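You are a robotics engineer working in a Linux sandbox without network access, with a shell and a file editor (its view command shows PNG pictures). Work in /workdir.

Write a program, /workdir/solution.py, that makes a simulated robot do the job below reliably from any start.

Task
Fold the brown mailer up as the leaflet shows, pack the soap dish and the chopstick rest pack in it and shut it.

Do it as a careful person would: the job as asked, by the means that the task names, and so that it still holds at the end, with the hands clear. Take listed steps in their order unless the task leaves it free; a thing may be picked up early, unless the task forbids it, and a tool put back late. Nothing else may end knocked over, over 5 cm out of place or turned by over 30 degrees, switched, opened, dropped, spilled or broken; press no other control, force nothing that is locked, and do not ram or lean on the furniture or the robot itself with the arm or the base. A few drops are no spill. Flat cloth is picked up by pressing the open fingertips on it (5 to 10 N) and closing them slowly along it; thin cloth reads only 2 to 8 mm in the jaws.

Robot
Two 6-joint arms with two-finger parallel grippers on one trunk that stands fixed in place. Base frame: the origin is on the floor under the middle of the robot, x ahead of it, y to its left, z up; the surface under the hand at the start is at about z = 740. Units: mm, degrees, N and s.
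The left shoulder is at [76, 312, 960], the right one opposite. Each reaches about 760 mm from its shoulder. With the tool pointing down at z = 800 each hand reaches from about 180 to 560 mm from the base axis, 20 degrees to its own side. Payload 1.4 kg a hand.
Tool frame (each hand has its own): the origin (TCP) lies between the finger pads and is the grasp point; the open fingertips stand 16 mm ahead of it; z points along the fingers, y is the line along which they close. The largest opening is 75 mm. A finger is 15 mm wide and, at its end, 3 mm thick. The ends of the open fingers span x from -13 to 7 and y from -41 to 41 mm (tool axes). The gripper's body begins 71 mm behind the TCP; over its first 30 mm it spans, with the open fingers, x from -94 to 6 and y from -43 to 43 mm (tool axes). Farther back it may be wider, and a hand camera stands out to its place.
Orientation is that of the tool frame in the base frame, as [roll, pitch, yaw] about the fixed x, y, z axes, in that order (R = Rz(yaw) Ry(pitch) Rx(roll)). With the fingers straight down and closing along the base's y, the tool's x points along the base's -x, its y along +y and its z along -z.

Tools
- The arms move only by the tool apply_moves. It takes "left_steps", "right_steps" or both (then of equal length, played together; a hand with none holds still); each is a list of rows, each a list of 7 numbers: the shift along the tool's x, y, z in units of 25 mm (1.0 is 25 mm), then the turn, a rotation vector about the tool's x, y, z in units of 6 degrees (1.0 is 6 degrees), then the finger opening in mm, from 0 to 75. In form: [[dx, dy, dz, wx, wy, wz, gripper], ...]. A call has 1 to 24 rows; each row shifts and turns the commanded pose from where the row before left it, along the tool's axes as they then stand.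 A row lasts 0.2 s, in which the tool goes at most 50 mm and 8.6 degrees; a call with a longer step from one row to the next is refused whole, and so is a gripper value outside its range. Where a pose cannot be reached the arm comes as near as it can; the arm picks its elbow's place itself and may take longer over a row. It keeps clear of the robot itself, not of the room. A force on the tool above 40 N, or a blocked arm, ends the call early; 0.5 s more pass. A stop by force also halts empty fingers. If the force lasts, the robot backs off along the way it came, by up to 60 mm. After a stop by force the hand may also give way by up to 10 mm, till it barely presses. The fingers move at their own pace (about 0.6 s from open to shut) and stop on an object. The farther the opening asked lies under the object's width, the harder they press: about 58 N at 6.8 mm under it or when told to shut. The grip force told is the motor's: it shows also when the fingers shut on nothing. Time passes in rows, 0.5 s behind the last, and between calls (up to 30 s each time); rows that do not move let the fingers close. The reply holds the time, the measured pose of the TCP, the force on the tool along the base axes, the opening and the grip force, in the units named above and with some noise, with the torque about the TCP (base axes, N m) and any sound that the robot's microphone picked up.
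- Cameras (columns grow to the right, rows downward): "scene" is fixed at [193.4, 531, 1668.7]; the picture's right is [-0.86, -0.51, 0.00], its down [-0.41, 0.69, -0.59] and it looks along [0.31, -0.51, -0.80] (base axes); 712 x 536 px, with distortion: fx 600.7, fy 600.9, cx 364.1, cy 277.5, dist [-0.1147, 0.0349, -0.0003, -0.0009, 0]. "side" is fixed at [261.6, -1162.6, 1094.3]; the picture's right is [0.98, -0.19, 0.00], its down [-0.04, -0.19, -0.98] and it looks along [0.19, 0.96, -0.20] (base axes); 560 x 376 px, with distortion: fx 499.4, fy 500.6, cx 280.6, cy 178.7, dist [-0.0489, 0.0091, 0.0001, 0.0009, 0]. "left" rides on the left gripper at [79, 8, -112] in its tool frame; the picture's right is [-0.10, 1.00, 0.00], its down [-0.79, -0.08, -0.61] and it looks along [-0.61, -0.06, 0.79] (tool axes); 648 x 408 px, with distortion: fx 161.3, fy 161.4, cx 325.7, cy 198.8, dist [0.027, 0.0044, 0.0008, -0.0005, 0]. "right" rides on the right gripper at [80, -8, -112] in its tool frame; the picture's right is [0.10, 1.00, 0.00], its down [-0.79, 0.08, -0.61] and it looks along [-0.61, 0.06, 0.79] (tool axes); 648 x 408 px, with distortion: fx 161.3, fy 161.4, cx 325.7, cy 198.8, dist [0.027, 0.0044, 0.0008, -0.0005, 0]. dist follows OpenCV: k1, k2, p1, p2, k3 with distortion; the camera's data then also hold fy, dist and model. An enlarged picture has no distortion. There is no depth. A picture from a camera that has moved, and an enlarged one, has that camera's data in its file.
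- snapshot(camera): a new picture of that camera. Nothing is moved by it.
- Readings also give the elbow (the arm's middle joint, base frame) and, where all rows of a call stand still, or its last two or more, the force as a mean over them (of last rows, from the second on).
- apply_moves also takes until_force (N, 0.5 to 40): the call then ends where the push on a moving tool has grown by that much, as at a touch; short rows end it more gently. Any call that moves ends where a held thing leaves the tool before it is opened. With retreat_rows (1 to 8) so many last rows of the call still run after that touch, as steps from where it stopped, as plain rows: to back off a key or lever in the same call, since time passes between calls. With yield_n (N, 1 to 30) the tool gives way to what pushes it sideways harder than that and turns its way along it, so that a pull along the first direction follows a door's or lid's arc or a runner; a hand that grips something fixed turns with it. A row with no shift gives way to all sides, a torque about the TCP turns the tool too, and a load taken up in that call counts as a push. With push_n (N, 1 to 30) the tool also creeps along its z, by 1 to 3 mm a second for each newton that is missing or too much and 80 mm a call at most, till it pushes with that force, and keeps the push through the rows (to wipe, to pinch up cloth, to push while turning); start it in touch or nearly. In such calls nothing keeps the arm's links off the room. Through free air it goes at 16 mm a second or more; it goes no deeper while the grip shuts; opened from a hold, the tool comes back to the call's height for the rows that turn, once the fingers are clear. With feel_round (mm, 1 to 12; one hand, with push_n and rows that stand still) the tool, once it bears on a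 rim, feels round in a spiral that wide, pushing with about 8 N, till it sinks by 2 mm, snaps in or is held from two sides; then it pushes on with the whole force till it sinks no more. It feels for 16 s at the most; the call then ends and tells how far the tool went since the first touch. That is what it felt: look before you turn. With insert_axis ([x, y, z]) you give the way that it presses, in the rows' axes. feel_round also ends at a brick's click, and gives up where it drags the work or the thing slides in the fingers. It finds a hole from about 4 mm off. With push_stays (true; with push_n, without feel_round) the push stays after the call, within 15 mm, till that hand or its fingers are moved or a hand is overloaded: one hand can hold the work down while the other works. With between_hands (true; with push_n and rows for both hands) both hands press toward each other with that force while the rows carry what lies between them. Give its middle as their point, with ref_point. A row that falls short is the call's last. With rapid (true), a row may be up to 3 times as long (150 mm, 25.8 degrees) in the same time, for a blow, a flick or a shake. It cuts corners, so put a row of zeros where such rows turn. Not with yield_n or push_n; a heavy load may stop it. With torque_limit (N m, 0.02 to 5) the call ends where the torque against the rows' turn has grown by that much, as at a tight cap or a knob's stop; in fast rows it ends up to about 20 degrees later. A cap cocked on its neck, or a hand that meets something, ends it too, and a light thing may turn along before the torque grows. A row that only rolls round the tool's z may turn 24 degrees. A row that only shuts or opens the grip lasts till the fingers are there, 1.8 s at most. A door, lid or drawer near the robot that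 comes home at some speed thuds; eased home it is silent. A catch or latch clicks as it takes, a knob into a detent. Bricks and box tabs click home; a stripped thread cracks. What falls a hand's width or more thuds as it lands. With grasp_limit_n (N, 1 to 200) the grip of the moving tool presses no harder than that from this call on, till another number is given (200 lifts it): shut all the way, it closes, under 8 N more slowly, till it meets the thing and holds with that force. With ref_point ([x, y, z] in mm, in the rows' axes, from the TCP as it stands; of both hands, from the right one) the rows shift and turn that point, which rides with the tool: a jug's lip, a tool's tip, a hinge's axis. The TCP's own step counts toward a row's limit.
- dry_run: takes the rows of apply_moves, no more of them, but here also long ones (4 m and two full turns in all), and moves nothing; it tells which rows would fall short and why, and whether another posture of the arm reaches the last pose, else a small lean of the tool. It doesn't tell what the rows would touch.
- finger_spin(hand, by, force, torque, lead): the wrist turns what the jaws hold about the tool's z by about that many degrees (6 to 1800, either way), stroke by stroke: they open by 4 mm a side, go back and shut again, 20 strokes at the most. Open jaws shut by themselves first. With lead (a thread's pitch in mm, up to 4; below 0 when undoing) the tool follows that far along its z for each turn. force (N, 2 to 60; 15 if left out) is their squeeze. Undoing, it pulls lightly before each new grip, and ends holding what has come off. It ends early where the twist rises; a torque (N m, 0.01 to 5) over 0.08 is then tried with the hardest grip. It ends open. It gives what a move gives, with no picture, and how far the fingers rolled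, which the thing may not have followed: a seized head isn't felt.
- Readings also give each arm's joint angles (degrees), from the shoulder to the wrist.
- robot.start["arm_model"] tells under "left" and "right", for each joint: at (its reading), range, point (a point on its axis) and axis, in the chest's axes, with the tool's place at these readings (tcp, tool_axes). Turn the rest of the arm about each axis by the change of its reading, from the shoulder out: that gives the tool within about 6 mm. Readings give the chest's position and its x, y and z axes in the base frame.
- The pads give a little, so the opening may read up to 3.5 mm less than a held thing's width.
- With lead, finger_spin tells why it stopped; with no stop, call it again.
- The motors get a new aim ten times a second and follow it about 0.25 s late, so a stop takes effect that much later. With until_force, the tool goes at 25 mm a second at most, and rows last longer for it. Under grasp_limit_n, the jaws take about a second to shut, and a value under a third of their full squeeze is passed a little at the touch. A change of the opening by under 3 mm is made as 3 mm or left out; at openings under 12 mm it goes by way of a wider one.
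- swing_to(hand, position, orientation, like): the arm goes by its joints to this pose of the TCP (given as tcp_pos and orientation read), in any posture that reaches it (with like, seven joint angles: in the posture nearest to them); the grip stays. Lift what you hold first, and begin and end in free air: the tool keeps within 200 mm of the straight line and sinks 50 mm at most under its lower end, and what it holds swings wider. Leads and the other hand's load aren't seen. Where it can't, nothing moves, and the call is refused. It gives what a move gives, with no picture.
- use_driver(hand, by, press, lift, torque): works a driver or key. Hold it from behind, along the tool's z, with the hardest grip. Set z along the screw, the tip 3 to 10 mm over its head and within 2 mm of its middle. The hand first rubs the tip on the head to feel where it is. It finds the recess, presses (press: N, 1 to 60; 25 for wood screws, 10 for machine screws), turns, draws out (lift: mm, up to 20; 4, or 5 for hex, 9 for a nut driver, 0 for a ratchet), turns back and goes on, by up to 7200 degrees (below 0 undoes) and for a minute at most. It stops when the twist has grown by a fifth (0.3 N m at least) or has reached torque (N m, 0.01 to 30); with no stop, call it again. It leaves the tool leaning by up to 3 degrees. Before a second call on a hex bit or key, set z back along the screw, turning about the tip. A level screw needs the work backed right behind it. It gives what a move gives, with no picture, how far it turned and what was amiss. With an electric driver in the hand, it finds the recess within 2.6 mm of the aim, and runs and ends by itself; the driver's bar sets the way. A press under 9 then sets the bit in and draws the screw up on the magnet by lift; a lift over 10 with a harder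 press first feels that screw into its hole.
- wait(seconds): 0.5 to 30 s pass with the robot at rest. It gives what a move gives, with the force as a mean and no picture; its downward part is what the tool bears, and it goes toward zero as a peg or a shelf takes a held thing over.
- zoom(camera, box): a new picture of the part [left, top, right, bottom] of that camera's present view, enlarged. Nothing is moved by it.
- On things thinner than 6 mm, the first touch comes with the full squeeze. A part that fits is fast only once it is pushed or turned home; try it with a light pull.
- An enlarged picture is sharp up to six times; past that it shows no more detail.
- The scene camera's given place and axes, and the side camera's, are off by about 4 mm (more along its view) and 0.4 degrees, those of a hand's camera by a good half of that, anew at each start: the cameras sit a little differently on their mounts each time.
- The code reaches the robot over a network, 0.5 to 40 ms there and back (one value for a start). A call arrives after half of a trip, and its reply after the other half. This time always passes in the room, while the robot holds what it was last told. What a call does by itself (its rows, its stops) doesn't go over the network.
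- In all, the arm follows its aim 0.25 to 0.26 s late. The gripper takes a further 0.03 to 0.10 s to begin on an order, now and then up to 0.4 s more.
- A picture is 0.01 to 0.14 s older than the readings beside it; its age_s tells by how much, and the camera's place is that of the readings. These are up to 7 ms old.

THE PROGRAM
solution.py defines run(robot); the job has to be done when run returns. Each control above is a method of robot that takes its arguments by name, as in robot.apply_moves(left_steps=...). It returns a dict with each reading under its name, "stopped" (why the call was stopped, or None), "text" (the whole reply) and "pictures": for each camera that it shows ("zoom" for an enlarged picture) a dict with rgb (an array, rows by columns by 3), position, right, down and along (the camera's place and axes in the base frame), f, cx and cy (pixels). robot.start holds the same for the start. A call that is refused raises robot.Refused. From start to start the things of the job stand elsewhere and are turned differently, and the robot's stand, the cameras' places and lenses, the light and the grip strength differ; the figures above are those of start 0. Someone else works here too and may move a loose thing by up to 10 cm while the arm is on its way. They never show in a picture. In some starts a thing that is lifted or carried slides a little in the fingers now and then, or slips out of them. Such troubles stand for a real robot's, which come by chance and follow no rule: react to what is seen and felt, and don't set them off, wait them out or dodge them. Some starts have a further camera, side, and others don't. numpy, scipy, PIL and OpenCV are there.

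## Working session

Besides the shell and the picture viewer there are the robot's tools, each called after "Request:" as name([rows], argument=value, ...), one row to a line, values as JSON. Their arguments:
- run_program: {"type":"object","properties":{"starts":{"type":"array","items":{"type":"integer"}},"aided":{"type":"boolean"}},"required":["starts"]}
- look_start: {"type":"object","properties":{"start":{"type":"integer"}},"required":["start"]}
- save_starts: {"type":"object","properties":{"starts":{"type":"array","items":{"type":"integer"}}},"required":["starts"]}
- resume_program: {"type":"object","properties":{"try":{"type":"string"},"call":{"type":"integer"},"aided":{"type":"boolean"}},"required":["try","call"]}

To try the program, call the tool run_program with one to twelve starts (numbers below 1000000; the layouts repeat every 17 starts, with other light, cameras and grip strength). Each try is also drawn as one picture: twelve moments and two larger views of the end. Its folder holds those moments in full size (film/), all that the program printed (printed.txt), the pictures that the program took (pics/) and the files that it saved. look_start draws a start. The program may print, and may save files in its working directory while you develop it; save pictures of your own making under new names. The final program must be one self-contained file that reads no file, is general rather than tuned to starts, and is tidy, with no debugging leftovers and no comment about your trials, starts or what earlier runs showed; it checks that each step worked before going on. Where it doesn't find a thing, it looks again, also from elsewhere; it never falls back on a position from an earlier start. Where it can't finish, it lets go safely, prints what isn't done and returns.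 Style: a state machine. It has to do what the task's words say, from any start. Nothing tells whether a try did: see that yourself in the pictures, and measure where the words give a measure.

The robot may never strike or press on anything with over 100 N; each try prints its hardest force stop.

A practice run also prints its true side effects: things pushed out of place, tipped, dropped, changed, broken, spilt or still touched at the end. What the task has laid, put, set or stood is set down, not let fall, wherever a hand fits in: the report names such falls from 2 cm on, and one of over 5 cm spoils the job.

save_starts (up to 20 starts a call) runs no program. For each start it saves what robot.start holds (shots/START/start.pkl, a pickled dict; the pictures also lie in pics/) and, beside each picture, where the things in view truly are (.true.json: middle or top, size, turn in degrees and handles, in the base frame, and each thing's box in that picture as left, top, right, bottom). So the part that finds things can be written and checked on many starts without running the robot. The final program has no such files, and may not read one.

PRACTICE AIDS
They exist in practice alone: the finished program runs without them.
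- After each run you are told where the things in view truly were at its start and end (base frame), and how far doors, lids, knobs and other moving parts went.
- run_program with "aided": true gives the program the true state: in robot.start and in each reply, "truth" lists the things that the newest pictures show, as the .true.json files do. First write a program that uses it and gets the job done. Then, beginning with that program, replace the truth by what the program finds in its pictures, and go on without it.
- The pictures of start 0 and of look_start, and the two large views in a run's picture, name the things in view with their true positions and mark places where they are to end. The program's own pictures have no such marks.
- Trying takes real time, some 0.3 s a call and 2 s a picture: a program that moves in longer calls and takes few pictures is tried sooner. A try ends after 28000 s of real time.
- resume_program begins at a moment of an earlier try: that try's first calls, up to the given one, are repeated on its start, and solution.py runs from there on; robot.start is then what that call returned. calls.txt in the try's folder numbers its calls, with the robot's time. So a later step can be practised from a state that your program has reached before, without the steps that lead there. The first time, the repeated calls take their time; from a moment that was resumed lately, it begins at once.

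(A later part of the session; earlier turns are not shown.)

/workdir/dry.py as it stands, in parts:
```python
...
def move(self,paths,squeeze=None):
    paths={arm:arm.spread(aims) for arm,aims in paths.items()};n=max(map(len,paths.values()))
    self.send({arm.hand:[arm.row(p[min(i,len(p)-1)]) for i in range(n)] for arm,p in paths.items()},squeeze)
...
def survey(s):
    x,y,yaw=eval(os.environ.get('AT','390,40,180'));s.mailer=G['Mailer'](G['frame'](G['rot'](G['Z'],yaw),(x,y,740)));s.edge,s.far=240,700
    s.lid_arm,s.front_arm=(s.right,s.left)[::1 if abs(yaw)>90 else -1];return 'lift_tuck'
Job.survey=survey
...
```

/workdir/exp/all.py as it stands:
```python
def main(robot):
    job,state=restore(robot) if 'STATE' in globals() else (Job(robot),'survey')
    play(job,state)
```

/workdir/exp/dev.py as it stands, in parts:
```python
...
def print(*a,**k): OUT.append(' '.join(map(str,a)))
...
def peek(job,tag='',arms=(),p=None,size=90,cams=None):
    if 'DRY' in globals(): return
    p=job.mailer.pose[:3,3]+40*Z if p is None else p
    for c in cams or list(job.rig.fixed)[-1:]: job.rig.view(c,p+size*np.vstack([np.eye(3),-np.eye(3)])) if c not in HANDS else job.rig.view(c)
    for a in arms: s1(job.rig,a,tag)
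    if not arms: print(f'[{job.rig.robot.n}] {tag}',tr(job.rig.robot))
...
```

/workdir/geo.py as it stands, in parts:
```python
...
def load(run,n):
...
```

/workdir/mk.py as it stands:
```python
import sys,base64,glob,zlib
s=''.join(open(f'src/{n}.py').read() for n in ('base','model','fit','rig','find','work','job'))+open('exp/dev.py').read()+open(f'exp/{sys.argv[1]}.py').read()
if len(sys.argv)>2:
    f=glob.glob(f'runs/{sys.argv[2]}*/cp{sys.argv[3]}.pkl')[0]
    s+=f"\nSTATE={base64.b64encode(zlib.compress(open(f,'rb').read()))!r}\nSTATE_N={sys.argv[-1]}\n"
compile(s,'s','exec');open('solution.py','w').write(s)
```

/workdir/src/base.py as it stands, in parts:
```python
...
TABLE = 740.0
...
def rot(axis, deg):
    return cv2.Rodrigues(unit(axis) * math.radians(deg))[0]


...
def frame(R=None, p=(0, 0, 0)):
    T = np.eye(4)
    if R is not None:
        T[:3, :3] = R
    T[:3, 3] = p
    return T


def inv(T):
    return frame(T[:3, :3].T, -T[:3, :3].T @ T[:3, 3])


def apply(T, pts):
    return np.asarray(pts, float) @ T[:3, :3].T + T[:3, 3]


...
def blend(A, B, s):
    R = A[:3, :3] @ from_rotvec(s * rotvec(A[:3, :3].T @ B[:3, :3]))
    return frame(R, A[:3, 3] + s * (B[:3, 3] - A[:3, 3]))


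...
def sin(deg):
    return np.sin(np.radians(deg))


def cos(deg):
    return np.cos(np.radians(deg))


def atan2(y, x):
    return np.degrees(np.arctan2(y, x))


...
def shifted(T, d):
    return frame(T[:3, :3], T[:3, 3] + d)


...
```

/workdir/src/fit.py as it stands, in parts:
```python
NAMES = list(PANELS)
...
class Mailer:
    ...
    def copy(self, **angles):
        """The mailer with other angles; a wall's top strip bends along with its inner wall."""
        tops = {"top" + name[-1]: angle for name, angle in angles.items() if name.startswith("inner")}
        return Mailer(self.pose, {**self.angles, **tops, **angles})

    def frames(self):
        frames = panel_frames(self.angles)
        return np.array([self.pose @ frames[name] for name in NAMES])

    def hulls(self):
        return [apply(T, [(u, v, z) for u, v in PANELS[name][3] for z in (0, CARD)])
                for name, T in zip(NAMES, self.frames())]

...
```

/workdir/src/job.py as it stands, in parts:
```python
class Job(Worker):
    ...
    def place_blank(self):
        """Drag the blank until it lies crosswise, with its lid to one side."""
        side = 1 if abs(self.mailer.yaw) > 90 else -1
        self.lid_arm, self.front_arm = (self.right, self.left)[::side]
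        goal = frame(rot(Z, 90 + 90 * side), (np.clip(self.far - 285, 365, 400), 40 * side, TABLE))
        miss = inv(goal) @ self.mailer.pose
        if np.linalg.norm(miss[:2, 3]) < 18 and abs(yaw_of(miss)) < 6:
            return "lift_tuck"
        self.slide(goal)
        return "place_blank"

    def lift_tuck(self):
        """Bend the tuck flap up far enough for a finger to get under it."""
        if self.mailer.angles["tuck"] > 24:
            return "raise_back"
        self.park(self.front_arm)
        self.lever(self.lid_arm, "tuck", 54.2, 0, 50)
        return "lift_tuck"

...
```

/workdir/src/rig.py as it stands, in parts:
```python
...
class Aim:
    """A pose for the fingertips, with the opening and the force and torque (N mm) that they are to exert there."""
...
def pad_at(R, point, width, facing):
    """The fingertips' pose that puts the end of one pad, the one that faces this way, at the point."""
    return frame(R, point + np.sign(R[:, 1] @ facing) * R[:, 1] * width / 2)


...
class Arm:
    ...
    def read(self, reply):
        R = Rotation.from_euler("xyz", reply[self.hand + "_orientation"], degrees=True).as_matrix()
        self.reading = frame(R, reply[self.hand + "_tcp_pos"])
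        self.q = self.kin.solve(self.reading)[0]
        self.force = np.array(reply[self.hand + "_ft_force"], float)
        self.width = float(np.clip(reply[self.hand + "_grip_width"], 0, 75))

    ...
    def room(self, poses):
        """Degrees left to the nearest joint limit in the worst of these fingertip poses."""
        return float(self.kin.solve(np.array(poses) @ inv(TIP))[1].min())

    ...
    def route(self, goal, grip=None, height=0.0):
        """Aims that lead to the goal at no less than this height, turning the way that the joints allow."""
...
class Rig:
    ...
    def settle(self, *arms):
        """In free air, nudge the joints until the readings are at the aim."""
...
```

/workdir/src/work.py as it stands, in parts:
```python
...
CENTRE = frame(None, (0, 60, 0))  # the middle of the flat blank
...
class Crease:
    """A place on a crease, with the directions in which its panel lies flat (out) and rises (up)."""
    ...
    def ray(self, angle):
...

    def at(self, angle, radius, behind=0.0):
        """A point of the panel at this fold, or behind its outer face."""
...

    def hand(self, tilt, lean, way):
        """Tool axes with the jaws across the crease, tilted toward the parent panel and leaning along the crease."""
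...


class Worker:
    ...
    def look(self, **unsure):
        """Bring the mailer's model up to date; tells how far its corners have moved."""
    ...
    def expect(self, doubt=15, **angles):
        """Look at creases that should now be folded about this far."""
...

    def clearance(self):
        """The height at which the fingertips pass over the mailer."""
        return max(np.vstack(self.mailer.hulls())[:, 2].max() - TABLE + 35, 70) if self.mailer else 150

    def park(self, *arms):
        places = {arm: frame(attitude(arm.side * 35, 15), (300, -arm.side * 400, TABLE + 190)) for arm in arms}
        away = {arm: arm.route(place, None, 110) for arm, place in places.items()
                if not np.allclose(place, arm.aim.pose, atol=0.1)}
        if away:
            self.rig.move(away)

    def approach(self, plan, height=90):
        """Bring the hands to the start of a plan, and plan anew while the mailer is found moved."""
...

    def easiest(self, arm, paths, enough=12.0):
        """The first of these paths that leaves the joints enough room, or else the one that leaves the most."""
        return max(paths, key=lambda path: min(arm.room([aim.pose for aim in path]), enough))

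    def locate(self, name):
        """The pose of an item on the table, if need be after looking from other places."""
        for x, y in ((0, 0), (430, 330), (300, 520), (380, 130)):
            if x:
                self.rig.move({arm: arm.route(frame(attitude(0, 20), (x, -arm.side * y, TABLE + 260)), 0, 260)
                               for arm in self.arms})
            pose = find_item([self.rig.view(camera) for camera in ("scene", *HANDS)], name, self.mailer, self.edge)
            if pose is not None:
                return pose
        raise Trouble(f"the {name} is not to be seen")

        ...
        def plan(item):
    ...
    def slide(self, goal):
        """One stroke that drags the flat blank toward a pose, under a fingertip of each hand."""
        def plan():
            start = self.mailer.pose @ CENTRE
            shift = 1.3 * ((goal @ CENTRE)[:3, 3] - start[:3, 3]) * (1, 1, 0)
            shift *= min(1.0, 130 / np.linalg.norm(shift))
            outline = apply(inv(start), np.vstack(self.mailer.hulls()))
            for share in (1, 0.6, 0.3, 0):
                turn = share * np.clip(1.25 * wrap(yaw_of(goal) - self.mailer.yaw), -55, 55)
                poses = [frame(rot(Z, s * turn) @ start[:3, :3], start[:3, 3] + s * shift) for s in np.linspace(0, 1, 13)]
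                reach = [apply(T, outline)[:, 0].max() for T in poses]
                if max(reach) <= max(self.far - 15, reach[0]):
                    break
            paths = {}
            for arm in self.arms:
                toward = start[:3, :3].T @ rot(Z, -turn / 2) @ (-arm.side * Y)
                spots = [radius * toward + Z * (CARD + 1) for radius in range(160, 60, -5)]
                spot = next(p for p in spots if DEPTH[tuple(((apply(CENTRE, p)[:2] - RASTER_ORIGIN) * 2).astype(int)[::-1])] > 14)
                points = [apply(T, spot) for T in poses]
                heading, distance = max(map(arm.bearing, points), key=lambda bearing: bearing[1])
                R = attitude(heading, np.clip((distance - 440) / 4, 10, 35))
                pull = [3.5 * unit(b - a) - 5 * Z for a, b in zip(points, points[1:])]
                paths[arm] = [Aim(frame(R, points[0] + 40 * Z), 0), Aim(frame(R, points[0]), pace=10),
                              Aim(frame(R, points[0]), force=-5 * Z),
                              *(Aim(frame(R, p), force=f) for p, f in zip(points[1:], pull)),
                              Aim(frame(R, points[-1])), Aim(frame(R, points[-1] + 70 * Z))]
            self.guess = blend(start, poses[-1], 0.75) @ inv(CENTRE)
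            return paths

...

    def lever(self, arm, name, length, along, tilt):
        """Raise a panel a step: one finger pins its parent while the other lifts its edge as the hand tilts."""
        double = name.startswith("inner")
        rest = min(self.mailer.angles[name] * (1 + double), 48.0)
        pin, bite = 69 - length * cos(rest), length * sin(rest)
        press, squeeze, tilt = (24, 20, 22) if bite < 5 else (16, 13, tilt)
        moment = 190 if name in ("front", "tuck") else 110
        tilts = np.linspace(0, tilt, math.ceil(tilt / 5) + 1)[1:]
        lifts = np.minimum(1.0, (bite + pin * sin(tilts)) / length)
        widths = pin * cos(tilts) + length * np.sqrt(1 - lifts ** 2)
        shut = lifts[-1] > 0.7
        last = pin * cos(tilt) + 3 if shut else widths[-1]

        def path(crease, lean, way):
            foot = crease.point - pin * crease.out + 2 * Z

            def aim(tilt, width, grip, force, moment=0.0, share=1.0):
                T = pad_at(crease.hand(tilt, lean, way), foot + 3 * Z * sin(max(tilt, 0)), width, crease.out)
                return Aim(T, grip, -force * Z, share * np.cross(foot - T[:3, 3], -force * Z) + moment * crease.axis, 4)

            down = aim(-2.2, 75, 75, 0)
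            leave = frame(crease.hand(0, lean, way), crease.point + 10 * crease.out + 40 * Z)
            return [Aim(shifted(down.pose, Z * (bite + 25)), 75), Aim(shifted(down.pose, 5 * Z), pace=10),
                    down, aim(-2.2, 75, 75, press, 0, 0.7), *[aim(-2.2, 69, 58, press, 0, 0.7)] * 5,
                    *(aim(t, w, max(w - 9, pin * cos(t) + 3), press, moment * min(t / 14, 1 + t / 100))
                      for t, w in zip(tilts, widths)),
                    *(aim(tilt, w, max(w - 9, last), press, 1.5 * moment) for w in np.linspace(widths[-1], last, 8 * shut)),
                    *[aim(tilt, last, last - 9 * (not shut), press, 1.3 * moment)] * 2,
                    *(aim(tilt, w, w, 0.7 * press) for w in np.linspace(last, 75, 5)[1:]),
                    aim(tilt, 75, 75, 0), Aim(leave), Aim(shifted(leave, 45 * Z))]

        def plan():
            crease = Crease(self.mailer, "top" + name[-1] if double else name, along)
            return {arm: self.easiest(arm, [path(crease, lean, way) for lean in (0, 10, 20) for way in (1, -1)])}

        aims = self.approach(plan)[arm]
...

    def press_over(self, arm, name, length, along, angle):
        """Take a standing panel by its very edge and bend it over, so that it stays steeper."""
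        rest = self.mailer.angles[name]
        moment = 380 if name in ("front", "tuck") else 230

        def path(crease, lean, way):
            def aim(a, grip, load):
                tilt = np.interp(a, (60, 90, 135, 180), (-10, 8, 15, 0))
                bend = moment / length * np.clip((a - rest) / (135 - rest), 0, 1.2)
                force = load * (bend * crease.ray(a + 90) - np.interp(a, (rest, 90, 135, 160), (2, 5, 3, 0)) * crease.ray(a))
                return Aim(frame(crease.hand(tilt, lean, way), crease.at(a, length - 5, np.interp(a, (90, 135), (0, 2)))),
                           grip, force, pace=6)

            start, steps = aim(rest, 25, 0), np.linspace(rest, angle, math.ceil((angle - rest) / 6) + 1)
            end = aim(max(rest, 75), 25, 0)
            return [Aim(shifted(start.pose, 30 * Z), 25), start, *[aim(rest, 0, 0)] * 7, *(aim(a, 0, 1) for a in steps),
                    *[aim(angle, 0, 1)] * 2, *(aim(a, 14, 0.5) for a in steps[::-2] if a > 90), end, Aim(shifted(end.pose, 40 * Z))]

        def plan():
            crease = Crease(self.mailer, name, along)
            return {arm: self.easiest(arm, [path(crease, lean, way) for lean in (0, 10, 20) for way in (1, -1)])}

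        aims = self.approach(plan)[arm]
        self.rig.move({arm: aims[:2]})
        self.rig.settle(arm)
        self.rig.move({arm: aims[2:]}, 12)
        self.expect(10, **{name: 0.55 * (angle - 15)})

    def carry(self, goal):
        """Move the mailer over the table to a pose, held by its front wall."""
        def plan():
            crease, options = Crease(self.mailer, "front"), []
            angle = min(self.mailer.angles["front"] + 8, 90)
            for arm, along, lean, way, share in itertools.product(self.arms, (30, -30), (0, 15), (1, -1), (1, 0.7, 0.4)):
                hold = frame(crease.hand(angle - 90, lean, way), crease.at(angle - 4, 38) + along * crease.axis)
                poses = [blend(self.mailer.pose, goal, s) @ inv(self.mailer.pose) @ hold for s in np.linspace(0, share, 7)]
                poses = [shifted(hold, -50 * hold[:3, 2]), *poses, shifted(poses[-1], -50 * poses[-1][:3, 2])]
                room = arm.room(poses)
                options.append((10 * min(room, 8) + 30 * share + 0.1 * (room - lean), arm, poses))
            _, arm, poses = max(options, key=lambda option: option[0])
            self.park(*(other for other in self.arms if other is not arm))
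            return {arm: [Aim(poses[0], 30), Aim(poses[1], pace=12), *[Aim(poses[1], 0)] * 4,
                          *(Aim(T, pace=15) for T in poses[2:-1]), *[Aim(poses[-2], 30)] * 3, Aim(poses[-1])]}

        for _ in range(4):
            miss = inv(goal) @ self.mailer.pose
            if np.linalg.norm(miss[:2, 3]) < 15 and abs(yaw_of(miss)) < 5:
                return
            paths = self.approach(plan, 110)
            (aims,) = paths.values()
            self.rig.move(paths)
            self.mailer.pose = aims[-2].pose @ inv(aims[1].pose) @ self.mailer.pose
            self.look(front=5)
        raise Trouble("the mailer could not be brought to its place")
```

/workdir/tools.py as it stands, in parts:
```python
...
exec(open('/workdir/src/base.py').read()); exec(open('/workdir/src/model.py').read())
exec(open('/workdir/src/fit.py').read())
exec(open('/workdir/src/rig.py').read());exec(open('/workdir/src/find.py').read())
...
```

Request:
run_program(starts=[12], aided=true)

```text
start 12: the program ran to its end; ended at 331 s after 314 calls; force stops 0; side effects: post box front is still touched; picture: runs/030_start12/film.png
truly, at the start (base frame, mm): brown mailer middle [384.0, -7.0, 741.0], turned -128.0 degrees; soap dish middle [530.0, 313.0, 749.0], turned 112.0 degrees; brown mailer inside top [387.0, -9.0, 743.0], turned -128.0 degrees; chopstick rest pack middle [433.0, -319.0, 748.0], turned 134.0 degrees; brown mailer right back ear middle [379.0, -155.0, 741.0], turned to 0.0 degrees (shut 90.0, open 0.0); brown mailer right outer wall middle [306.0, -109.0, 741.0], turned to -0.0 degrees (shut 90.0, open 0.0); brown mailer right wall top middle [285.0, -135.0, 741.0], turned to 0.0 degrees (shut 90.0, open 0.0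); brown mailer right inner wall middle [265.0, -161.0, 741.0], turned to 0.0 degrees (shut 90.0, open 0.0); brown mailer right lid wing middle [456.0, -200.0, 741.0], turned to 0.0 degrees (shut 90.0, open 0.0); brown mailer back wall middle [453.0, -60.0, 741.0], turned to -0.0 degrees (shut 90.0, open 0.0); brown mailer right front ear middle [242.0, -50.0, 741.0], turned to -0.0 degrees (shut 90.0, open 0.0); brown mailer lid middle [521.0, -113.0, 741.0], turned to -0.0 degrees (shut 90.0, open 0.0); brown mailer front wall middle [315.0, 46.0, 741.0], turned to 0.0 degrees (shut 90.0, open 0.0); brown mailer tuck flap middle [587.0, -163.0, 741.0], turned to -0.0 degrees (shut 90.0, open 0.0); brown mailer left back ear middle [526.0, 36.0, 741.0], turned to 0.0 degrees (shut 90.0, open 0.0); brown mailer left lid wing middle [589.0, -27.0, 741.0], turned to 0.0 degrees (shut 90.0, open 0.0)
truly, at the end (base frame, mm): brown mailer middle [401.0, -63.0, 745.0], turned -173.0 degrees; soap dish middle [381.0, 459.0, 749.0], turned 180.0 degrees; brown mailer inside top [402.0, -67.0, 746.0], turned -173.0 degrees; chopstick rest pack middle [380.0, -464.0, 748.0], turned 180.0 degrees; brown mailer front wall middle [391.0, 20.0, 755.0], turned to 29.3 degrees (shut 90.0, open 0.0); brown mailer right front ear middle [272.0, 5.0, 754.0], turned to 0.0 degrees (shut 90.0, open 0.0); brown mailer right outer wall middle [273.0, -78.0, 745.0], turned to 0.0 degrees (shut 90.0, open 0.0); brown mailer left front ear middle [511.0, 33.0, 754.0], turned to 0.0 degrees (shut 90.0, open 0.0); brown mailer right wall top middle [240.0, -82.0, 745.0], turned to -0.1 degrees (shut 90.0, open 0.0); brown mailer back wall middle [409.0, -134.0, 775.0], turned to 59.5 degrees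 (shut 90.0, open 0.0); brown mailer right inner wall middle [208.0, -86.0, 745.0], turned to -0.0 degrees (shut 90.0, open 0.0); brown mailer right back ear middle [290.0, -148.0, 773.0], turned to -1.0 degrees (shut 90.0, open 0.0); brown mailer left outer wall middle [529.0, -48.0, 745.0], turned to 0.0 degrees (shut 90.0, open 0.0); brown mailer left wall top middle [562.0, -45.0, 745.0], turned to 0.0 degrees (shut 90.0, open 0.0); brown mailer lid middle [414.0, -173.0, 851.0], turned to 0.1 degrees (shut 90.0, open 0.0); brown mailer left back ear middle [529.0, -120.0, 773.0], turned to -1.0 degrees (shut 90.0, open 0.0)
truly, parts that move: brown mailer right back ear turns from 90 (shut) to 0 (open) degrees: 0 at the start, -1.1 to 0 on the way, -1 at the end; brown mailer right outer wall turns from 90 (shut) to 0 (open) degrees: -0 at the start, -0 to 0.2 on the way, 0 at the end; brown mailer right wall top turns from 90 (shut) to 0 (open) degrees: 0 at the start, -0.1 to 0 on the way, -0.1 at the end; brown mailer right inner wall turns from 90 (shut) to 0 (open) degrees: 0 at the start, 0 to 0 on the way, -0 at the end; brown mailer right lid wing turns from 90 (shut) to 0 (open) degrees: 0 at the start, 0 to 0.1 on the way, 0.1 at the end; brown mailer back wall turns from 90 (shut) to 0 (open) degrees: -0 at the start, -0 to 108.2 on the way, 59.5 at the end; brown mailer right front ear turns from 90 (shut) to 0 (open) degrees: -0 at the start, -0 to -0 on the way, 0 at the end; brown mailer lid turns from 90 (shut) to 0 (open) degrees: -0 at the start, -0 to 8.2 on the way, 0.1 at the end
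real 328 EXC Trouble('stopped in row 23 (left hand): the held thing left the tool; the commanded pose is now
```

```bash
cd /workdir && ./p
```

```text
runs/030_start12
== survey cp0 t0
== clear_table cp25 t24
== place_blank cp78 t71
== lift_tuck cp106 t91
[122] q0.97 box 396,34,-176 tuck=10
[137] q0.97 box 395,40,-176 tuck=28
== raise_back cp137 t128
[154] q0.91 box 395,40,-176 back=67
== raise_front cp154 t154
[170] q0.94 box 394,41,-176 front=7
[185] q0.94 box 395,40,-176 back=65
[200] q0.93 box 395,38,-176 front=10
[214] q0.94 box 394,36,-176 back=63 front=15
[229] q0.89 box 394,33,-175 front=20
[244] q0.89 box 394,32,-175 front=24
[259] q0.89 box 394,30,-175 front=25
[274] q0.88 box 394,31,-175 front=30
[288] q0.88 box 393,33,-175 back=62 front=34
[304] q0.91 box 393,28,-175 front=51
 ! 314 stopped in row 23 (left hand): the held thing left the tool; the commanded pose is now the measured one
EXC Trouble('stopped in row 23 (left hand): the held thing left the tool; the commanded pose is now the measured one') [('play', 1367), ('raise_front', 1291), ('press_over', 1157), ('move', 710), ('send', 700)]
```

View /workdir/runs/030_start12/film.png

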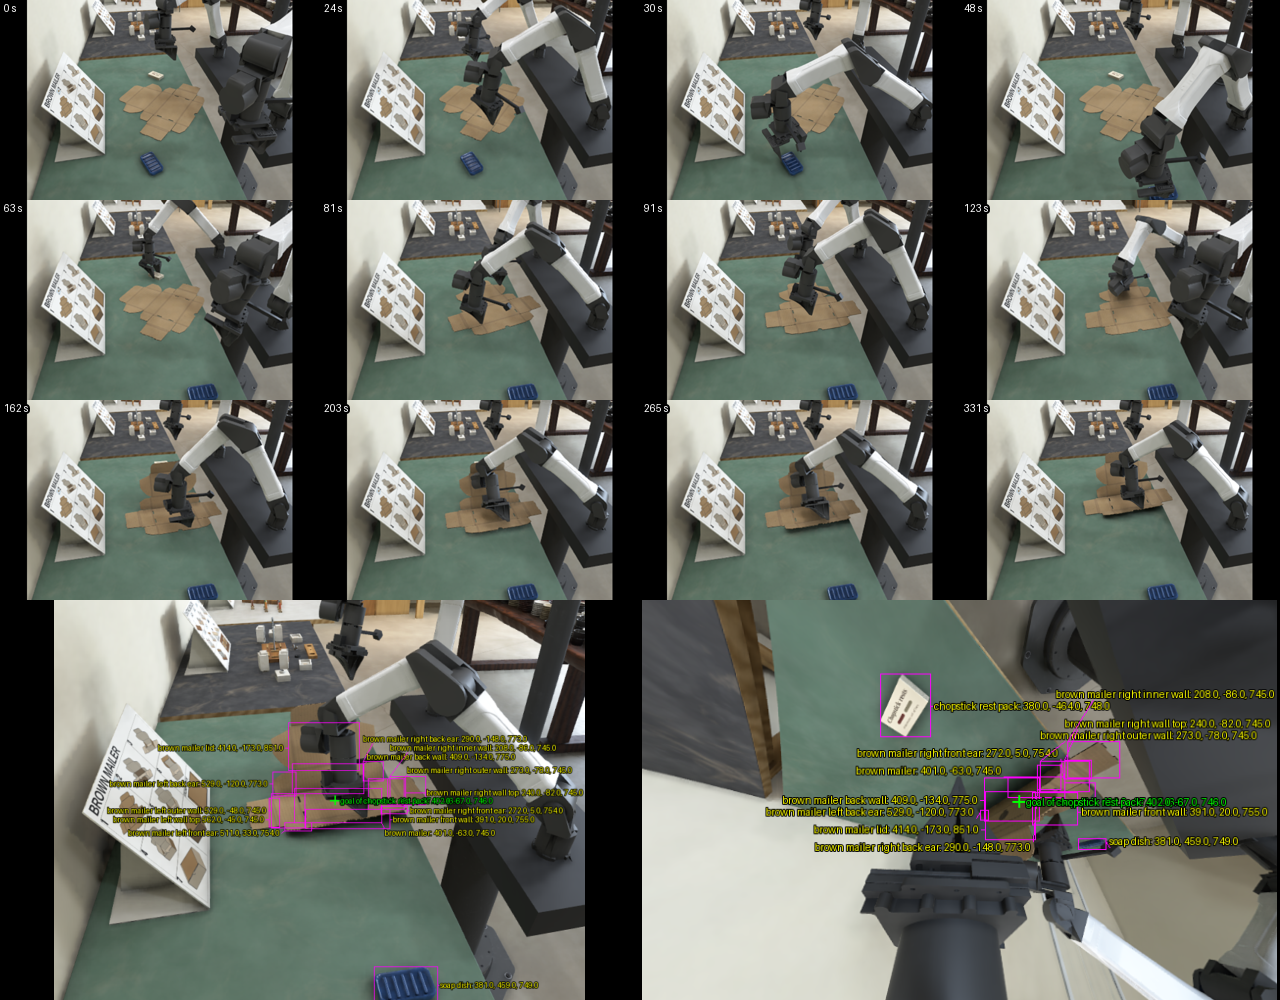

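```bash
cd /workdir
python3 - <<'E'
import re
s=open('src/work.py').read()
a=s.index('    def press_over');b=s.index('    def carry')
open('exp/press_over.txt','w').write(s[a:b])
new='''    def pin(self, arm, name, behind, along, tilt, leans=(0, 10, 20)):
        """A path on which closed fingers press the floor down, this far behind one of its creases."""
        def path(crease, lean, way):
            height = 1 + 3 * sin(abs(tilt)) + 5 * sin(lean)
            spot = frame(crease.hand(tilt, lean, way), crease.point - behind * crease.out + height * Z)
            return [Aim(shifted(spot, 30 * Z), 0), Aim(spot, pace=10), Aim(spot, force=-22 * Z)]

        return self.easiest(arm, path, Crease(self.mailer, name, along), leans)

    def scoop(self, arm, name, along, edge, angle, moment, leans=(0, 10, 20)):
        """A path on which one finger slips under a raised edge and folds the crease up to this angle."""
        def path(crease, lean, way):
            def aim(a, inset, load, height=0.0):
                R = crease.hand(np.interp(a, (80, 145), (-58, -35)), lean, way)
                point = crease.at(a, length - inset, np.interp(a, (0, 15, 120), (0, 1.5, 2))) + height * Z
                force = load * moment * np.interp(a, (0, 20, 145), (0, 0.5, 1)) / (length - inset) * crease.ray(a + 90)
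                return Aim(pad_at(R, point, 22, Z), 22, force, pace=10)

            reach, gap = (edge - crease.point) @ crease.out, edge[2] - TABLE
            length, rest = math.hypot(reach, gap), atan2(gap, reach)
            low = np.clip(gap / 2 - 2, 2, 4) + 5 * sin(lean)
            first, last = aim(0, -12, 0, low), aim(0.45 * angle - 10, -15, 0)
            return [Aim(shifted(first.pose, 30 * Z), 22), first, aim(0, length - reach + min(gap - 3, 12), 0, low),
                    *(aim(a, 14, 1) for a in np.linspace(rest + 700 / length, angle, 16)), *[aim(angle, 14, 1)] * 2,
                    *(aim(s * angle, 14, 2 * s - 1) for s in (0.85, 0.7, 0.5)), last, Aim(shifted(last.pose, 30 * (Z + crease.out)))]

        return self.easiest(arm, path, Crease(self.mailer, name, along), leans)

    def hold_and_push(self, holder, pusher, plan, height=90):
        """Play a plan in which one hand holds the mailer down while the other follows its path."""
        paths = self.approach(lambda: dict(zip((holder, pusher), plan())), height)
        self.rig.move({holder: paths[holder], pusher: paths[pusher][:2]})
        self.rig.settle(pusher)
        self.rig.move({pusher: paths[pusher][2:]})
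        self.rig.move({holder: paths[holder][1::-1]})

'''
s=s[:a]+new+s[b:]
a=s.index('    def easiest');b=s.index('    def locate')
s=s[:a]+'''    def easiest(self, arm, path, crease, leans=(0, 10, 20)):
        """The path at a crease with the first lean that leaves the joints enough room, or else the most."""
        return max((path(crease, lean, way) for lean in leans for way in (1, -1)),
                   key=lambda aims: min(arm.room([aim.pose for aim in aims]), 12))

'''+s[b:]
s=s.replace('''            crease = Crease(self.mailer, "top" + name[-1] if double else name, along)
            return {arm: self.easiest(arm, [path(crease, lean, way) for lean in (0, 10, 20) for way in (1, -1)])}
''','''            return {arm: self.easiest(arm, path, Crease(self.mailer, "top" + name[-1] if double else name, along))}
''')
s=s.replace("(24, 20, 22) if bite < 5 else","(24, 20, 22 + 20 * double) if bite < 5 else")
s=s.replace("arm.route(place, None, 110)","arm.route(place, None, self.clearance())")
s=s.replace("            self.guess = blend(start, poses[-1], 0.75) @ inv(CENTRE)\n","")
open('src/work.py','w').write(s)

s=open('src/fit.py').read()
s=s.replace('''    def hulls(self):
        return [apply(T, [(u''','''    def point(self, name, u, v):
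        """Where a point of a panel's outer face now lies."""
        return apply(self.frames()[NAMES.index(name)], (u, v, 0))

    def hulls(self):
        return [apply(T, [(u''')
open('src/fit.py','w').write(s)

s=open('src/job.py').read()
s=s[:s.index('    def lift_tuck')].replace('"lift_tuck"','"lift_edges"')+'''    def lift_edges(self):
        """Bend the tuck flap and the front wall up far enough for a finger to get under them."""
        if self.mailer.angles["tuck"] < 22:
            self.park(self.front_arm)
            self.lever(self.lid_arm, "tuck", 54.2, 0, 50)
        elif self.mailer.angles["front"] < 11:
            self.park(self.lid_arm)
            self.lever(self.front_arm, "front", 60, -30 * np.sign(self.mailer.pose[0, 0]), 48)
        else:
            return "raise_back"
        return "lift_edges"

    def raise_back(self):
        """Hold the floor down, lift the lid with a fingertip and press the back wall over."""
        def lift(crease, lean, way):
            def aim(angle, radius, moment):
                R = crease.hand(np.interp(angle, (90, 145), (-58, -35)), lean, way)
                return Aim(frame(R, crease.at(angle, radius, 3 * (angle > 60))), 0, moment / radius * crease.ray(angle + 90), pace=15)

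            tuck = self.mailer.angles["tuck"]
            under = 176 + max(54 * cos(tuck) - (54 * sin(tuck) - 8.5) / 1.28, 10)
            first, last = aim(1.3, under + 25, 0), aim(55, 110, 0)
            return [Aim(shifted(first.pose, 30 * Z), 0), first, aim(1.3, under, 0), aim(8, under - 8, 100),
                    *(aim(a, min(under - 14, 196), 250) for a in range(16, 61, 11)),
                    *(aim(a, r, 280) for a, r in ((66, 170), (70, 130), (75, 90), (82, 60))),
                    *(aim(a, 46, 2.7 * a) for a in range(90, 147, 7)), *[aim(146, 46, 600)] * 2,
                    *(aim(a, 48, 2 * (a - 70)) for a in range(130, 69, -15)), last, Aim(shifted(last.pose, 90 * crease.out + 20 * Z))]

        self.hold_and_push(self.front_arm, self.lid_arm, lambda: (
            self.pin(self.front_arm, "back", 88, 0, 56), self.easiest(self.lid_arm, lift, Crease(self.mailer, "back"))))
        self.mailer = self.mailer.copy(back=70)
        self.look(back=12, lid=8, tuck=8, front=5)
        return "raise_front"

    def raise_front(self):
        """Hold the floor down and press the front wall over, so that it stays steep."""
        near = -np.sign(self.mailer.pose[0, 0])
        self.hold_and_push(self.lid_arm, self.front_arm, lambda: (
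            self.pin(self.lid_arm, "back", 18, 45 * near, -5),
            self.scoop(self.front_arm, "front", 25 * near, self.mailer.point("front", 25 * near, -117.5), 146, 600)), self.clearance())
        self.expect(12, front=70)
        return "turn_box"

    def turn_box(self):
        """Turn the mailer's front to the robot, so that each hand has one side of it."""
        self.carry(frame(rot(Z, -90), (410, 0, TABLE)))
        return "fold_ears"

    def sides(self):
        """For each side of the mailer: its tag, the hand on that side and the other hand."""
        return ("R", self.right, self.left), ("L", self.left, self.right)

    def pin_beside(self, holder, tag):
        return self.pin(holder, "outer" + tag, 126, -5, 22, (22,))

    def fold_ears(self):
        """Push each ear in well past square, so that it stays in."""
        def sweep(side, _, way):
            def aim(angle, load):
                lean = 25 if wall == "front" else np.interp(angle, (30, 110), (0, 25))
                return Aim(frame(side.hand(-50, lean, way), ear.at(angle, 41, 6)), 0, load * 3 * ear.ray(angle + 90), pace=12)

            ear, rest = Crease(self.mailer, name, 82 if wall == "back" else -82), self.mailer.angles[name]
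            first, last = aim(rest - 25, 0), aim(55, 0)
            return [Aim(shifted(first.pose, 45 * side.out + 25 * Z), 0), first, *(aim(a, 1) for a in np.linspace(rest + 10, 142, 10)),
                    *[aim(142, 1)] * 2, aim(115, 0.5), aim(85, 0), last, Aim(shifted(last.pose, 60 * side.out + 25 * Z))]

        for (tag, pusher, holder), wall in itertools.product(self.sides(), ("front", "back")):
            name = f"{wall}_ear{tag}"
            if self.mailer.angles[name] < 52:
                self.hold_and_push(holder, pusher, lambda: (
                    self.pin_beside(holder, tag), self.easiest(pusher, sweep, Crease(self.mailer, "outer" + tag), (0,))))
                self.expect(20, **{name: 65})
                return "fold_ears"
        return "raise_sides"

    def raise_sides(self):
        """Lever the edge of each side wall off the table, and fold the wall up against the ears."""
        for tag, pusher, holder in self.sides():
            if self.mailer.angles["outer" + tag] < 25:
                if self.mailer.point("inner" + tag, 223.3 * pusher.side, 0)[2] < TABLE + 10:
                    self.park(holder)
                    self.lever(pusher, "inner" + tag, 65, 0, 42)
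                else:
                    self.hold_and_push(holder, pusher, lambda: (self.pin_beside(holder, tag), self.scoop(
                        pusher, "outer" + tag, 0, self.mailer.point("inner" + tag, 223.3 * pusher.side, 0), 102, 400)))
                    self.mailer = self.mailer.copy(**{"outer" + tag: 42})
                    self.look(**{"outer" + tag: 15, "inner" + tag: 8})
                return "raise_sides"
        return None
'''
open('src/job.py','w').write(s)
s=open('dry.py').read().replace("'lift_tuck'","'lift_edges'");open('dry.py','w').write(s)
E
python3 mk.py all; python3 dry.py
```

```text
room(-6, 'right', '[41. 42. 41. 94. 86. 41.]') panel(5.2, 'h8', 'lid', 'right') approach:1002<hold_and_push:1165<raise_front:1288
panel(0.0, 'h8', 'lid', 'right') hold_and_push:1166<raise_front:1288
arms(2.4, 'h8', 'motor') hold_and_push:1168<raise_front:1288
panel(0.0, 'h8', 'lid', 'right') hold_and_push:1169<raise_front:1288
room(3, 'right', '[41. 39. 53. 85. 86. 41.]') park:996<plan:1183<approach:1001<carry:1191<turn_box:1296
slab(9.4, 'cam', 'slab', 'right') approach:1002<hold_and_push:1165<fold_ears:1321
slab(9.3, 'cam', 'slab', 'right') hold_and_push:1166<fold_ears:1321
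slab(28.6, 'cam', 'slab', 'right') hold_and_push:1168<fold_ears:1321
panel(8.7, 'h2', 'wingR', 'right') hold_and_push:1168<fold_ears:1321
slab(9.6, 'cam', 'slab', 'left') approach:1002<hold_and_push:1165<fold_ears:1321
slab(9.2, 'cam', 'slab', 'left') hold_and_push:1166<fold_ears:1321
slab(28.4, 'cam', 'slab', 'left') hold_and_push:1168<fold_ears:1321
panel(8.8, 'h7', 'wingL', 'left') hold_and_push:1168<fold_ears:1321
panel(0.0, 'h2', 'lid', 'right') lever:1132<raise_sides:1333
room(-2, 'right', '[-15.  30.  76.  90.  42. -29.]') park:996<raise_sides:1332
panel(0.0, 'h6', 'lid', 'left') lever:1132<raise_sides:1333
dry done 255 s
```

```bash
cd /workdir && python3 - <<'E'
s=open('src/job.py').read()
s=s.replace('"raise_back"','"raise_walls"').replace('''    def raise_back(self):
        """Hold the floor down, lift the lid with a fingertip and press the back wall over."""''','''    def raise_walls(self):
        """Press the front wall over, so that it stays steep; hold the blank down by it and do the same with the back."""''')
a=s.index('        self.hold_and_push(self.front_arm, self.lid_arm');b=s.index('    def turn_box')
s=s[:a]+'''        def plan():
            return {back: self.pin(back, "back", 12, 0, -35),
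                    front: self.scoop(front, "front", along, self.mailer.point("front", along, -117.5), 144, 560)}

        front, back, along = self.front_arm, self.lid_arm, -22 * np.sign(self.mailer.pose[0, 0])
        paths = self.approach(plan)
        self.rig.move({back: paths[back], front: paths[front][:2]})
        self.rig.settle(front)
        crease, over = Crease(self.mailer, "front"), paths[front][-6].pose
        finger = over[:3, 3] - 11 * np.sign(over[2, 1]) * over[:3, 1]
        hold = Aim(frame(rot(crease.axis, -20) @ over[:3, :3], finger), 0, -16 * Z - 3.5 * crease.out)
        self.rig.move({front: paths[front][2:-5] + [hold]})
        self.rig.move({back: paths[back][1::-1]})
        aims = self.easiest(back, lift, Crease(self.mailer, "back"))
        self.rig.move({back: back.route(aims[0].pose, 0, 60) + aims[1:2]})
        self.rig.settle(back)
        self.rig.move({back: aims[2:-7]})
        peek(self,'peak',self.arms,size=130)
        self.rig.move({back: aims[-7:]})
        self.rig.move({front: [Aim(hold.pose, force=-5 * Z), Aim(shifted(hold.pose, 25 * Z + 30 * crease.out), pace=10),
                               Aim(shifted(hold.pose, 45 * Z + 80 * crease.out), pace=15)]})
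        self.mailer = self.mailer.copy(front=70, back=70)
        self.look(front=12, back=12, lid=8, tuck=8)
        return "turn_box"

'''+s[b:]
s=s.replace('lean = 25 if wall == "front" else np.interp(angle, (30, 110), (0, 25))','lean = np.interp(angle, (30, 110), (12, 25) if wall == "front" else (0, 30))')
s=s.replace('(410, 0, TABLE)','(430, 0, TABLE)').replace('self.lever(pusher, "inner" + tag, 65, 0, 42)','self.lever(pusher, "inner" + tag, 65, -8, 42, (18,))')
open('src/job.py','w').write(s)
s=open('src/work.py').read()
s=s.replace("def lever(self, arm, name, length, along, tilt):","def lever(self, arm, name, length, along, tilt, leans=(0, 10, 20)):").replace("if double else name, along))}","if double else name, along), leans)}")
s=s.replace("arm.route(place, None, self.clearance())","arm.route(place, None, 110)")
a=s.index('    def clearance');b=s.index('    def park');s=s[:a]+s[b:]
s=s.replace("foot = crease.point - pin * crease.out + 2 * Z","foot = crease.point - pin * crease.out + (2 + 5 * sin(lean)) * Z")
open('src/work.py','w').write(s)
E
python3 mk.py all; python3 dry.py
```

```text
dry done 246 s
```

```bash
cd /workdir && sed -i "s/    play(job,state)/    play(job,{'lift_tuck':'lift_edges'}.get(state,state))/" exp/all.py && python3 mk.py all 030 106
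```

```text
(no output)
```

Request:
resume_program(try="030_start12", call=106, aided=true)

```text
start 12: the program ran to its end; ended at 206 s after 91 calls; force stops 0; side effects: post box is still touched; post box front is still touched; picture: runs/031_start12/film.png
truly, at the start (base frame, mm): brown mailer middle [384.0, -7.0, 741.0], turned -128.0 degrees; soap dish middle [530.0, 313.0, 749.0], turned 112.0 degrees; brown mailer inside top [387.0, -9.0, 743.0], turned -128.0 degrees; chopstick rest pack middle [433.0, -319.0, 748.0], turned 134.0 degrees; brown mailer right back ear middle [379.0, -155.0, 741.0], turned to 0.0 degrees (shut 90.0, open 0.0); brown mailer right outer wall middle [306.0, -109.0, 741.0], turned to -0.0 degrees (shut 90.0, open 0.0); brown mailer right wall top middle [285.0, -135.0, 741.0], turned to 0.0 degrees (shut 90.0, open 0.0); brown mailer right inner wall middle [265.0, -161.0, 741.0], turned to 0.0 degrees (shut 90.0, open 0.0); brown mailer right lid wing middle [456.0, -200.0, 741.0], turned to 0.0 degrees (shut 90.0, open 0.0); brown mailer back wall middle [453.0, -60.0, 741.0], turned to -0.0 degrees (shut 90.0, open 0.0); brown mailer right front ear middle [242.0, -50.0, 741.0], turned to -0.0 degrees (shut 90.0, open 0.0); brown mailer lid middle [521.0, -113.0, 741.0], turned to -0.0 degrees (shut 90.0, open 0.0); brown mailer front wall middle [315.0, 46.0, 741.0], turned to 0.0 degrees (shut 90.0, open 0.0); brown mailer tuck flap middle [587.0, -163.0, 741.0], turned to -0.0 degrees (shut 90.0, open 0.0); brown mailer left back ear middle [526.0, 36.0, 741.0], turned to 0.0 degrees (shut 90.0, open 0.0); brown mailer left lid wing middle [589.0, -27.0, 741.0], turned to 0.0 degrees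 (shut 90.0, open 0.0)
truly, at the end (base frame, mm): brown mailer middle [399.0, 110.0, 796.0], turned -175.0 degrees; soap dish middle [381.0, 459.0, 749.0], turned 180.0 degrees; brown mailer inside top [399.0, 106.0, 795.0], turned -175.0 degrees; chopstick rest pack middle [380.0, -464.0, 748.0], turned 180.0 degrees; brown mailer front wall middle [392.0, 181.0, 845.0], turned to 4.0 degrees (shut 90.0, open 0.0); brown mailer tuck flap middle [412.0, -90.0, 888.0], turned to 24.7 degrees (shut 90.0, open 0.0); brown mailer right front ear middle [272.0, 171.0, 842.0], turned to 0.0 degrees (shut 90.0, open 0.0); brown mailer right outer wall middle [271.0, 99.0, 794.0], turned to 0.9 degrees (shut 90.0, open 0.0); brown mailer back wall middle [405.0, 38.0, 782.0], turned to 69.5 degrees (shut 90.0, open 0.0); brown mailer right wall top middle [237.0, 96.0, 793.0], turned to -0.0 degrees (shut 90.0, open 0.0); brown mailer lid middle [409.0, -32.0, 833.0], turned to -0.4 degrees (shut 90.0, open 0.0); brown mailer left front ear middle [512.0, 190.0, 847.0], turned to 0.0 degrees (shut 90.0, open 0.0); brown mailer right back ear middle [288.0, 23.0, 770.0], turned to -25.7 degrees (shut 90.0, open 0.0); brown mailer left outer wall middle [527.0, 120.0, 799.0], turned to 0.9 degrees (shut 90.0, open 0.0); brown mailer right inner wall middle [205.0, 93.0, 793.0], turned to -0.0 degrees (shut 90.0, open 0.0); brown mailer right lid wing middle [300.0, -41.0, 831.0], turned to 0.1 degrees (shut 90.0, open 0.0)
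truly, parts that move: brown mailer right back ear turns from 90 (shut) to 0 (open) degrees: 0 at the start, -50.4 to 0.2 on the way, -25.7 at the end; brown mailer right outer wall turns from 90 (shut) to 0 (open) degrees: -0 at the start, -0 to 2.4 on the way, 0.9 at the end; brown mailer right wall top turns from 90 (shut) to 0 (open) degrees: 0 at the start, 0 to 0 on the way, -0 at the end; brown mailer right inner wall turns from 90 (shut) to 0 (open) degrees: 0 at the start, 0 to 0 on the way, -0 at the end; brown mailer right lid wing turns from 90 (shut) to 0 (open) degrees: 0 at the start, 0 to 0.1 on the way, 0.1 at the end; brown mailer back wall turns from 90 (shut) to 0 (open) degrees: -0 at the start, -0 to 153.5 on the way, 69.5 at the end; brown mailer right front ear turns from 90 (shut) to 0 (open) degrees: -0 at the start, -0 to -0 on the way, 0 at the end; brown mailer lid turns from 90 (shut) to 0 (open) degrees: -0 at the start, -0.4 to 8.4 on the way, -0.4 at the end
real 147 EXC Trouble('the mailer is not to be seen as expected') [('play', 1417), ('raise_walls', 1297), ('lo
```

```bash
cd /workdir && ./p
```

```text
runs/031_start12
== lift_edges cp106 t0
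[122] q0.97 box 396,34,-176 tuck=10
[137] q0.97 box 394,41,-176 tuck=27
[153] q0.97 box 394,42,-176 front=7
[167] q0.97 box 394,41,-176 front=15
== raise_walls cp167 t164
[181] peak l e[-12.1 4.9 -14.6] F[-0. 3. 5.] w8 box 391,29,-176 tilt11 back=154 front=27 beL=-50 outerL=2 beR=-50 outerR=2
[181] peak r e[-3.5 -0.5 9.1] F[0. -8. 11.] w0 box 391,29,-176 tilt11
[187] q0.12 box 398,110,-175 tilt33 back=70 front=4 outerL=1 beR=-26 tuck=25 BAD back:40/70 front:40/4 lid:-5/-0 beR:-0/-26 tuck:18/25 pose[401.9 29.8]-176
[192] q0.14 box 399,110,-175 tilt33 BAD back:43/70 front:64/4 beR:-0/-26 tuck:12/25 pose[336.6 -11.7]-169
[197] q0.17 box 399,110,-175 tilt33 BAD back:45/70 front:65/4 feL:-5/0 outerL:10/1 beR:-4/-26 wingR:7/0 tuck:12/25 kneeR:63/-0 pose[335.9 -12.5]-167
EXC Trouble('the mailer is not to be seen as expected') [('play', 1417), ('raise_walls', 1297), ('look', 980)]
```

```bash
cd /workdir && cat show.py; ls runs/031*/film runs/031*/pics | tr '\n' ' ' | tail -c 900; sed -n 165,185p runs/031*/calls.txt | cut -c1-100
```

```text
#!/usr/bin/env python3
import sys,glob,os,re
from tools import sheet,cv2
# usage: show.py run|last pattern [from] [to] [cols] [scale]
a=sys.argv[1:]
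d=sorted(glob.glob('runs/*'))[-1] if a[0]=='last' else glob.glob(f'runs/{a[0]}*')[0]
lo,hi=(int(a[2]),int(a[3])) if len(a)>3 else (1,9999)
fs=[f for f in sorted(glob.glob(d+'/pics/*.png')) if re.search(a[1],os.path.basename(f)) and lo<=int(os.path.basename(f).split('_')[0])<=hi]
print([os.path.basename(f)[:-4] for f in fs])
sheet([cv2.imread(f)[...,::-1] for f in fs],int(a[4]) if len(a)>4 else 3,scale=float(a[5]) if len(a)>5 else 1,labels=[os.path.basename(f)[:-4] for f in fs])
on 162_left.png 163_right.json 163_right.png 172_zoom.json 172_zoom.png 173_zoom.json 173_zoom.png 174_left.json 174_left.png 175_right.json 175_right.png 177_zoom.json 177_zoom.png 178_zoom.json 178_zoom.png 179_left.json 179_left.png 180_right.json 180_right.png 187_zoom.json 187_zoom.png 188_zoom.json 188_zoom.png 189_left.json 189_left.png 190_right.json 190_right.png 193_zoom.json 193_zoom.png 194_zoom.json 194_zoom.png 195_left.json 195_left.png 196_right.json 196_right.png 207_zoom.json 207_zoom.png 211_zoom.json 211_zoom.png 212_zoom.json 212_zoom.png 213_left.json 213_left.png 214_right.json 214_right.png 215_scene.json 215_scene.png 216_zoom.json 216_zoom.png 217_zoom.json 217_zoom.png 218_left.json 218_left.png 219_right.json 219_right.png 220_scene.json 220_scene.png 221_zoom.json 221_zoom.png 222_zoom.json 222_zoom.png 223_left.json 223_left.png 224_right.json 224_right.png 165 164.0 s zoom
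166 164.0 s snapshot
167 164.1 s snapshot
168 168.8 s apply_moves
169 168.8 s zoom
170 168.8 s zoom
171 168.8 s snapshot
172 168.9 s snapshot
173 172.1 s apply_moves
174 172.9 s apply_moves
175 178.3 s apply_moves
176 180.1 s apply_moves
177 182.5 s apply_moves
178 185.6 s apply_moves
179 191.0 s apply_moves
180 195.3 s apply_moves
181 195.3 s zoom
182 199.8 s apply_moves
183 202.8 s apply_moves
184 202.8 s zoom
185 202.8 s zoom
```

```bash
cd /workdir && ./show.py last zoom 207 207 1 0.6; ls runs/031*/film | tr '\n' ' '; cat > lg.py <<'E'
#!/usr/bin/env python3
import sys,glob,pickle,numpy as np
from scipy.spatial.transform import Rotation as Ro
np.set_printoptions(suppress=True,precision=0)
d=sorted(glob.glob('runs/*'))[-1] if sys.argv[1]=='last' else glob.glob(f'runs/{sys.argv[1]}*')[0]
for n,name,kw,r in pickle.load(open(d+'/log.pkl','rb')):
    if name=='apply_moves' and int(sys.argv[2])<=n<=int(sys.argv[3]):
        print(n,*[f"{h[0]}{len(kw.get(h+'_steps',[]))} {np.array(r[h+'_tcp_pos'])+Ro.from_euler('xyz',r[h+'_orientation'],degrees=True).apply([0,0,16])-(0,0,740)} F{np.array(r[h+'_ft_force'])} w{r[h+'_grip_width']:.0f} g{r[h+'_grasp_force']:.0f}".replace('.','') for h in('left','right')])
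E
chmod +x lg.py; ./lg.py last 168 183
```

```text
['207_zoom']
00_0s.png 01_21s.png 02_32s.png 03_52s.png 04_69s.png 05_81s.png 06_107s.png 07_122s.png 08_147s.png 09_178s.png 10_203s.png 11_206s.png 168 l18 [365 166  48] F[-1  1  1] w22 g0 r18 [397  -0  35] F[-2 -0  1] w0 g40
173 l12 [369 166  19] F[0 0 0] w22 g0 r12 [394  -1   1] F[ 0 -2 20] w0 g40
174 l1 [367 165  19] F[-3 -0  1] w22 g0 r0 [394  -1   1] F[ 1 -2 20] w0 g40
175 l24 [362  73  20] F[-1 14  9] w17 g54 r0 [394  -3   3] F[ 2 -6 22] w0 g40
176 l4 [361  77  10] F[0 9 6] w12 g54 r0 [394  -3   2] F[ 1 -6 23] w0 g39
177 l0 [360  68  19] F[0 3 6] w9 g54 r9 [397   2  37] F[-1 -0 -1] w0 g40
178 l0 [360  68  19] F[0 2 7] w9 g54 r13 [ 416 -252    7] F[-3  1  2] w0 g40
179 l0 [360  68  20] F[0 4 8] w8 g54 r24 [399 -59 120] F[ 1 -2  0] w0 g39
180 l0 [360  68  20] F[-0  3  5] w8 g54 r19 [393  22  39] F[ 0 -8 11] w0 g40
182 l0 [360  67  20] F[0 2 6] w8 g54 r19 [ 411 -166  113] F[-4  2  0] w0 g40
183 l12 [369 143  81] F[-3 -2 -1] w3 g33 r0 [ 411 -166  113] F[-1  1 -0] w0 g40
```

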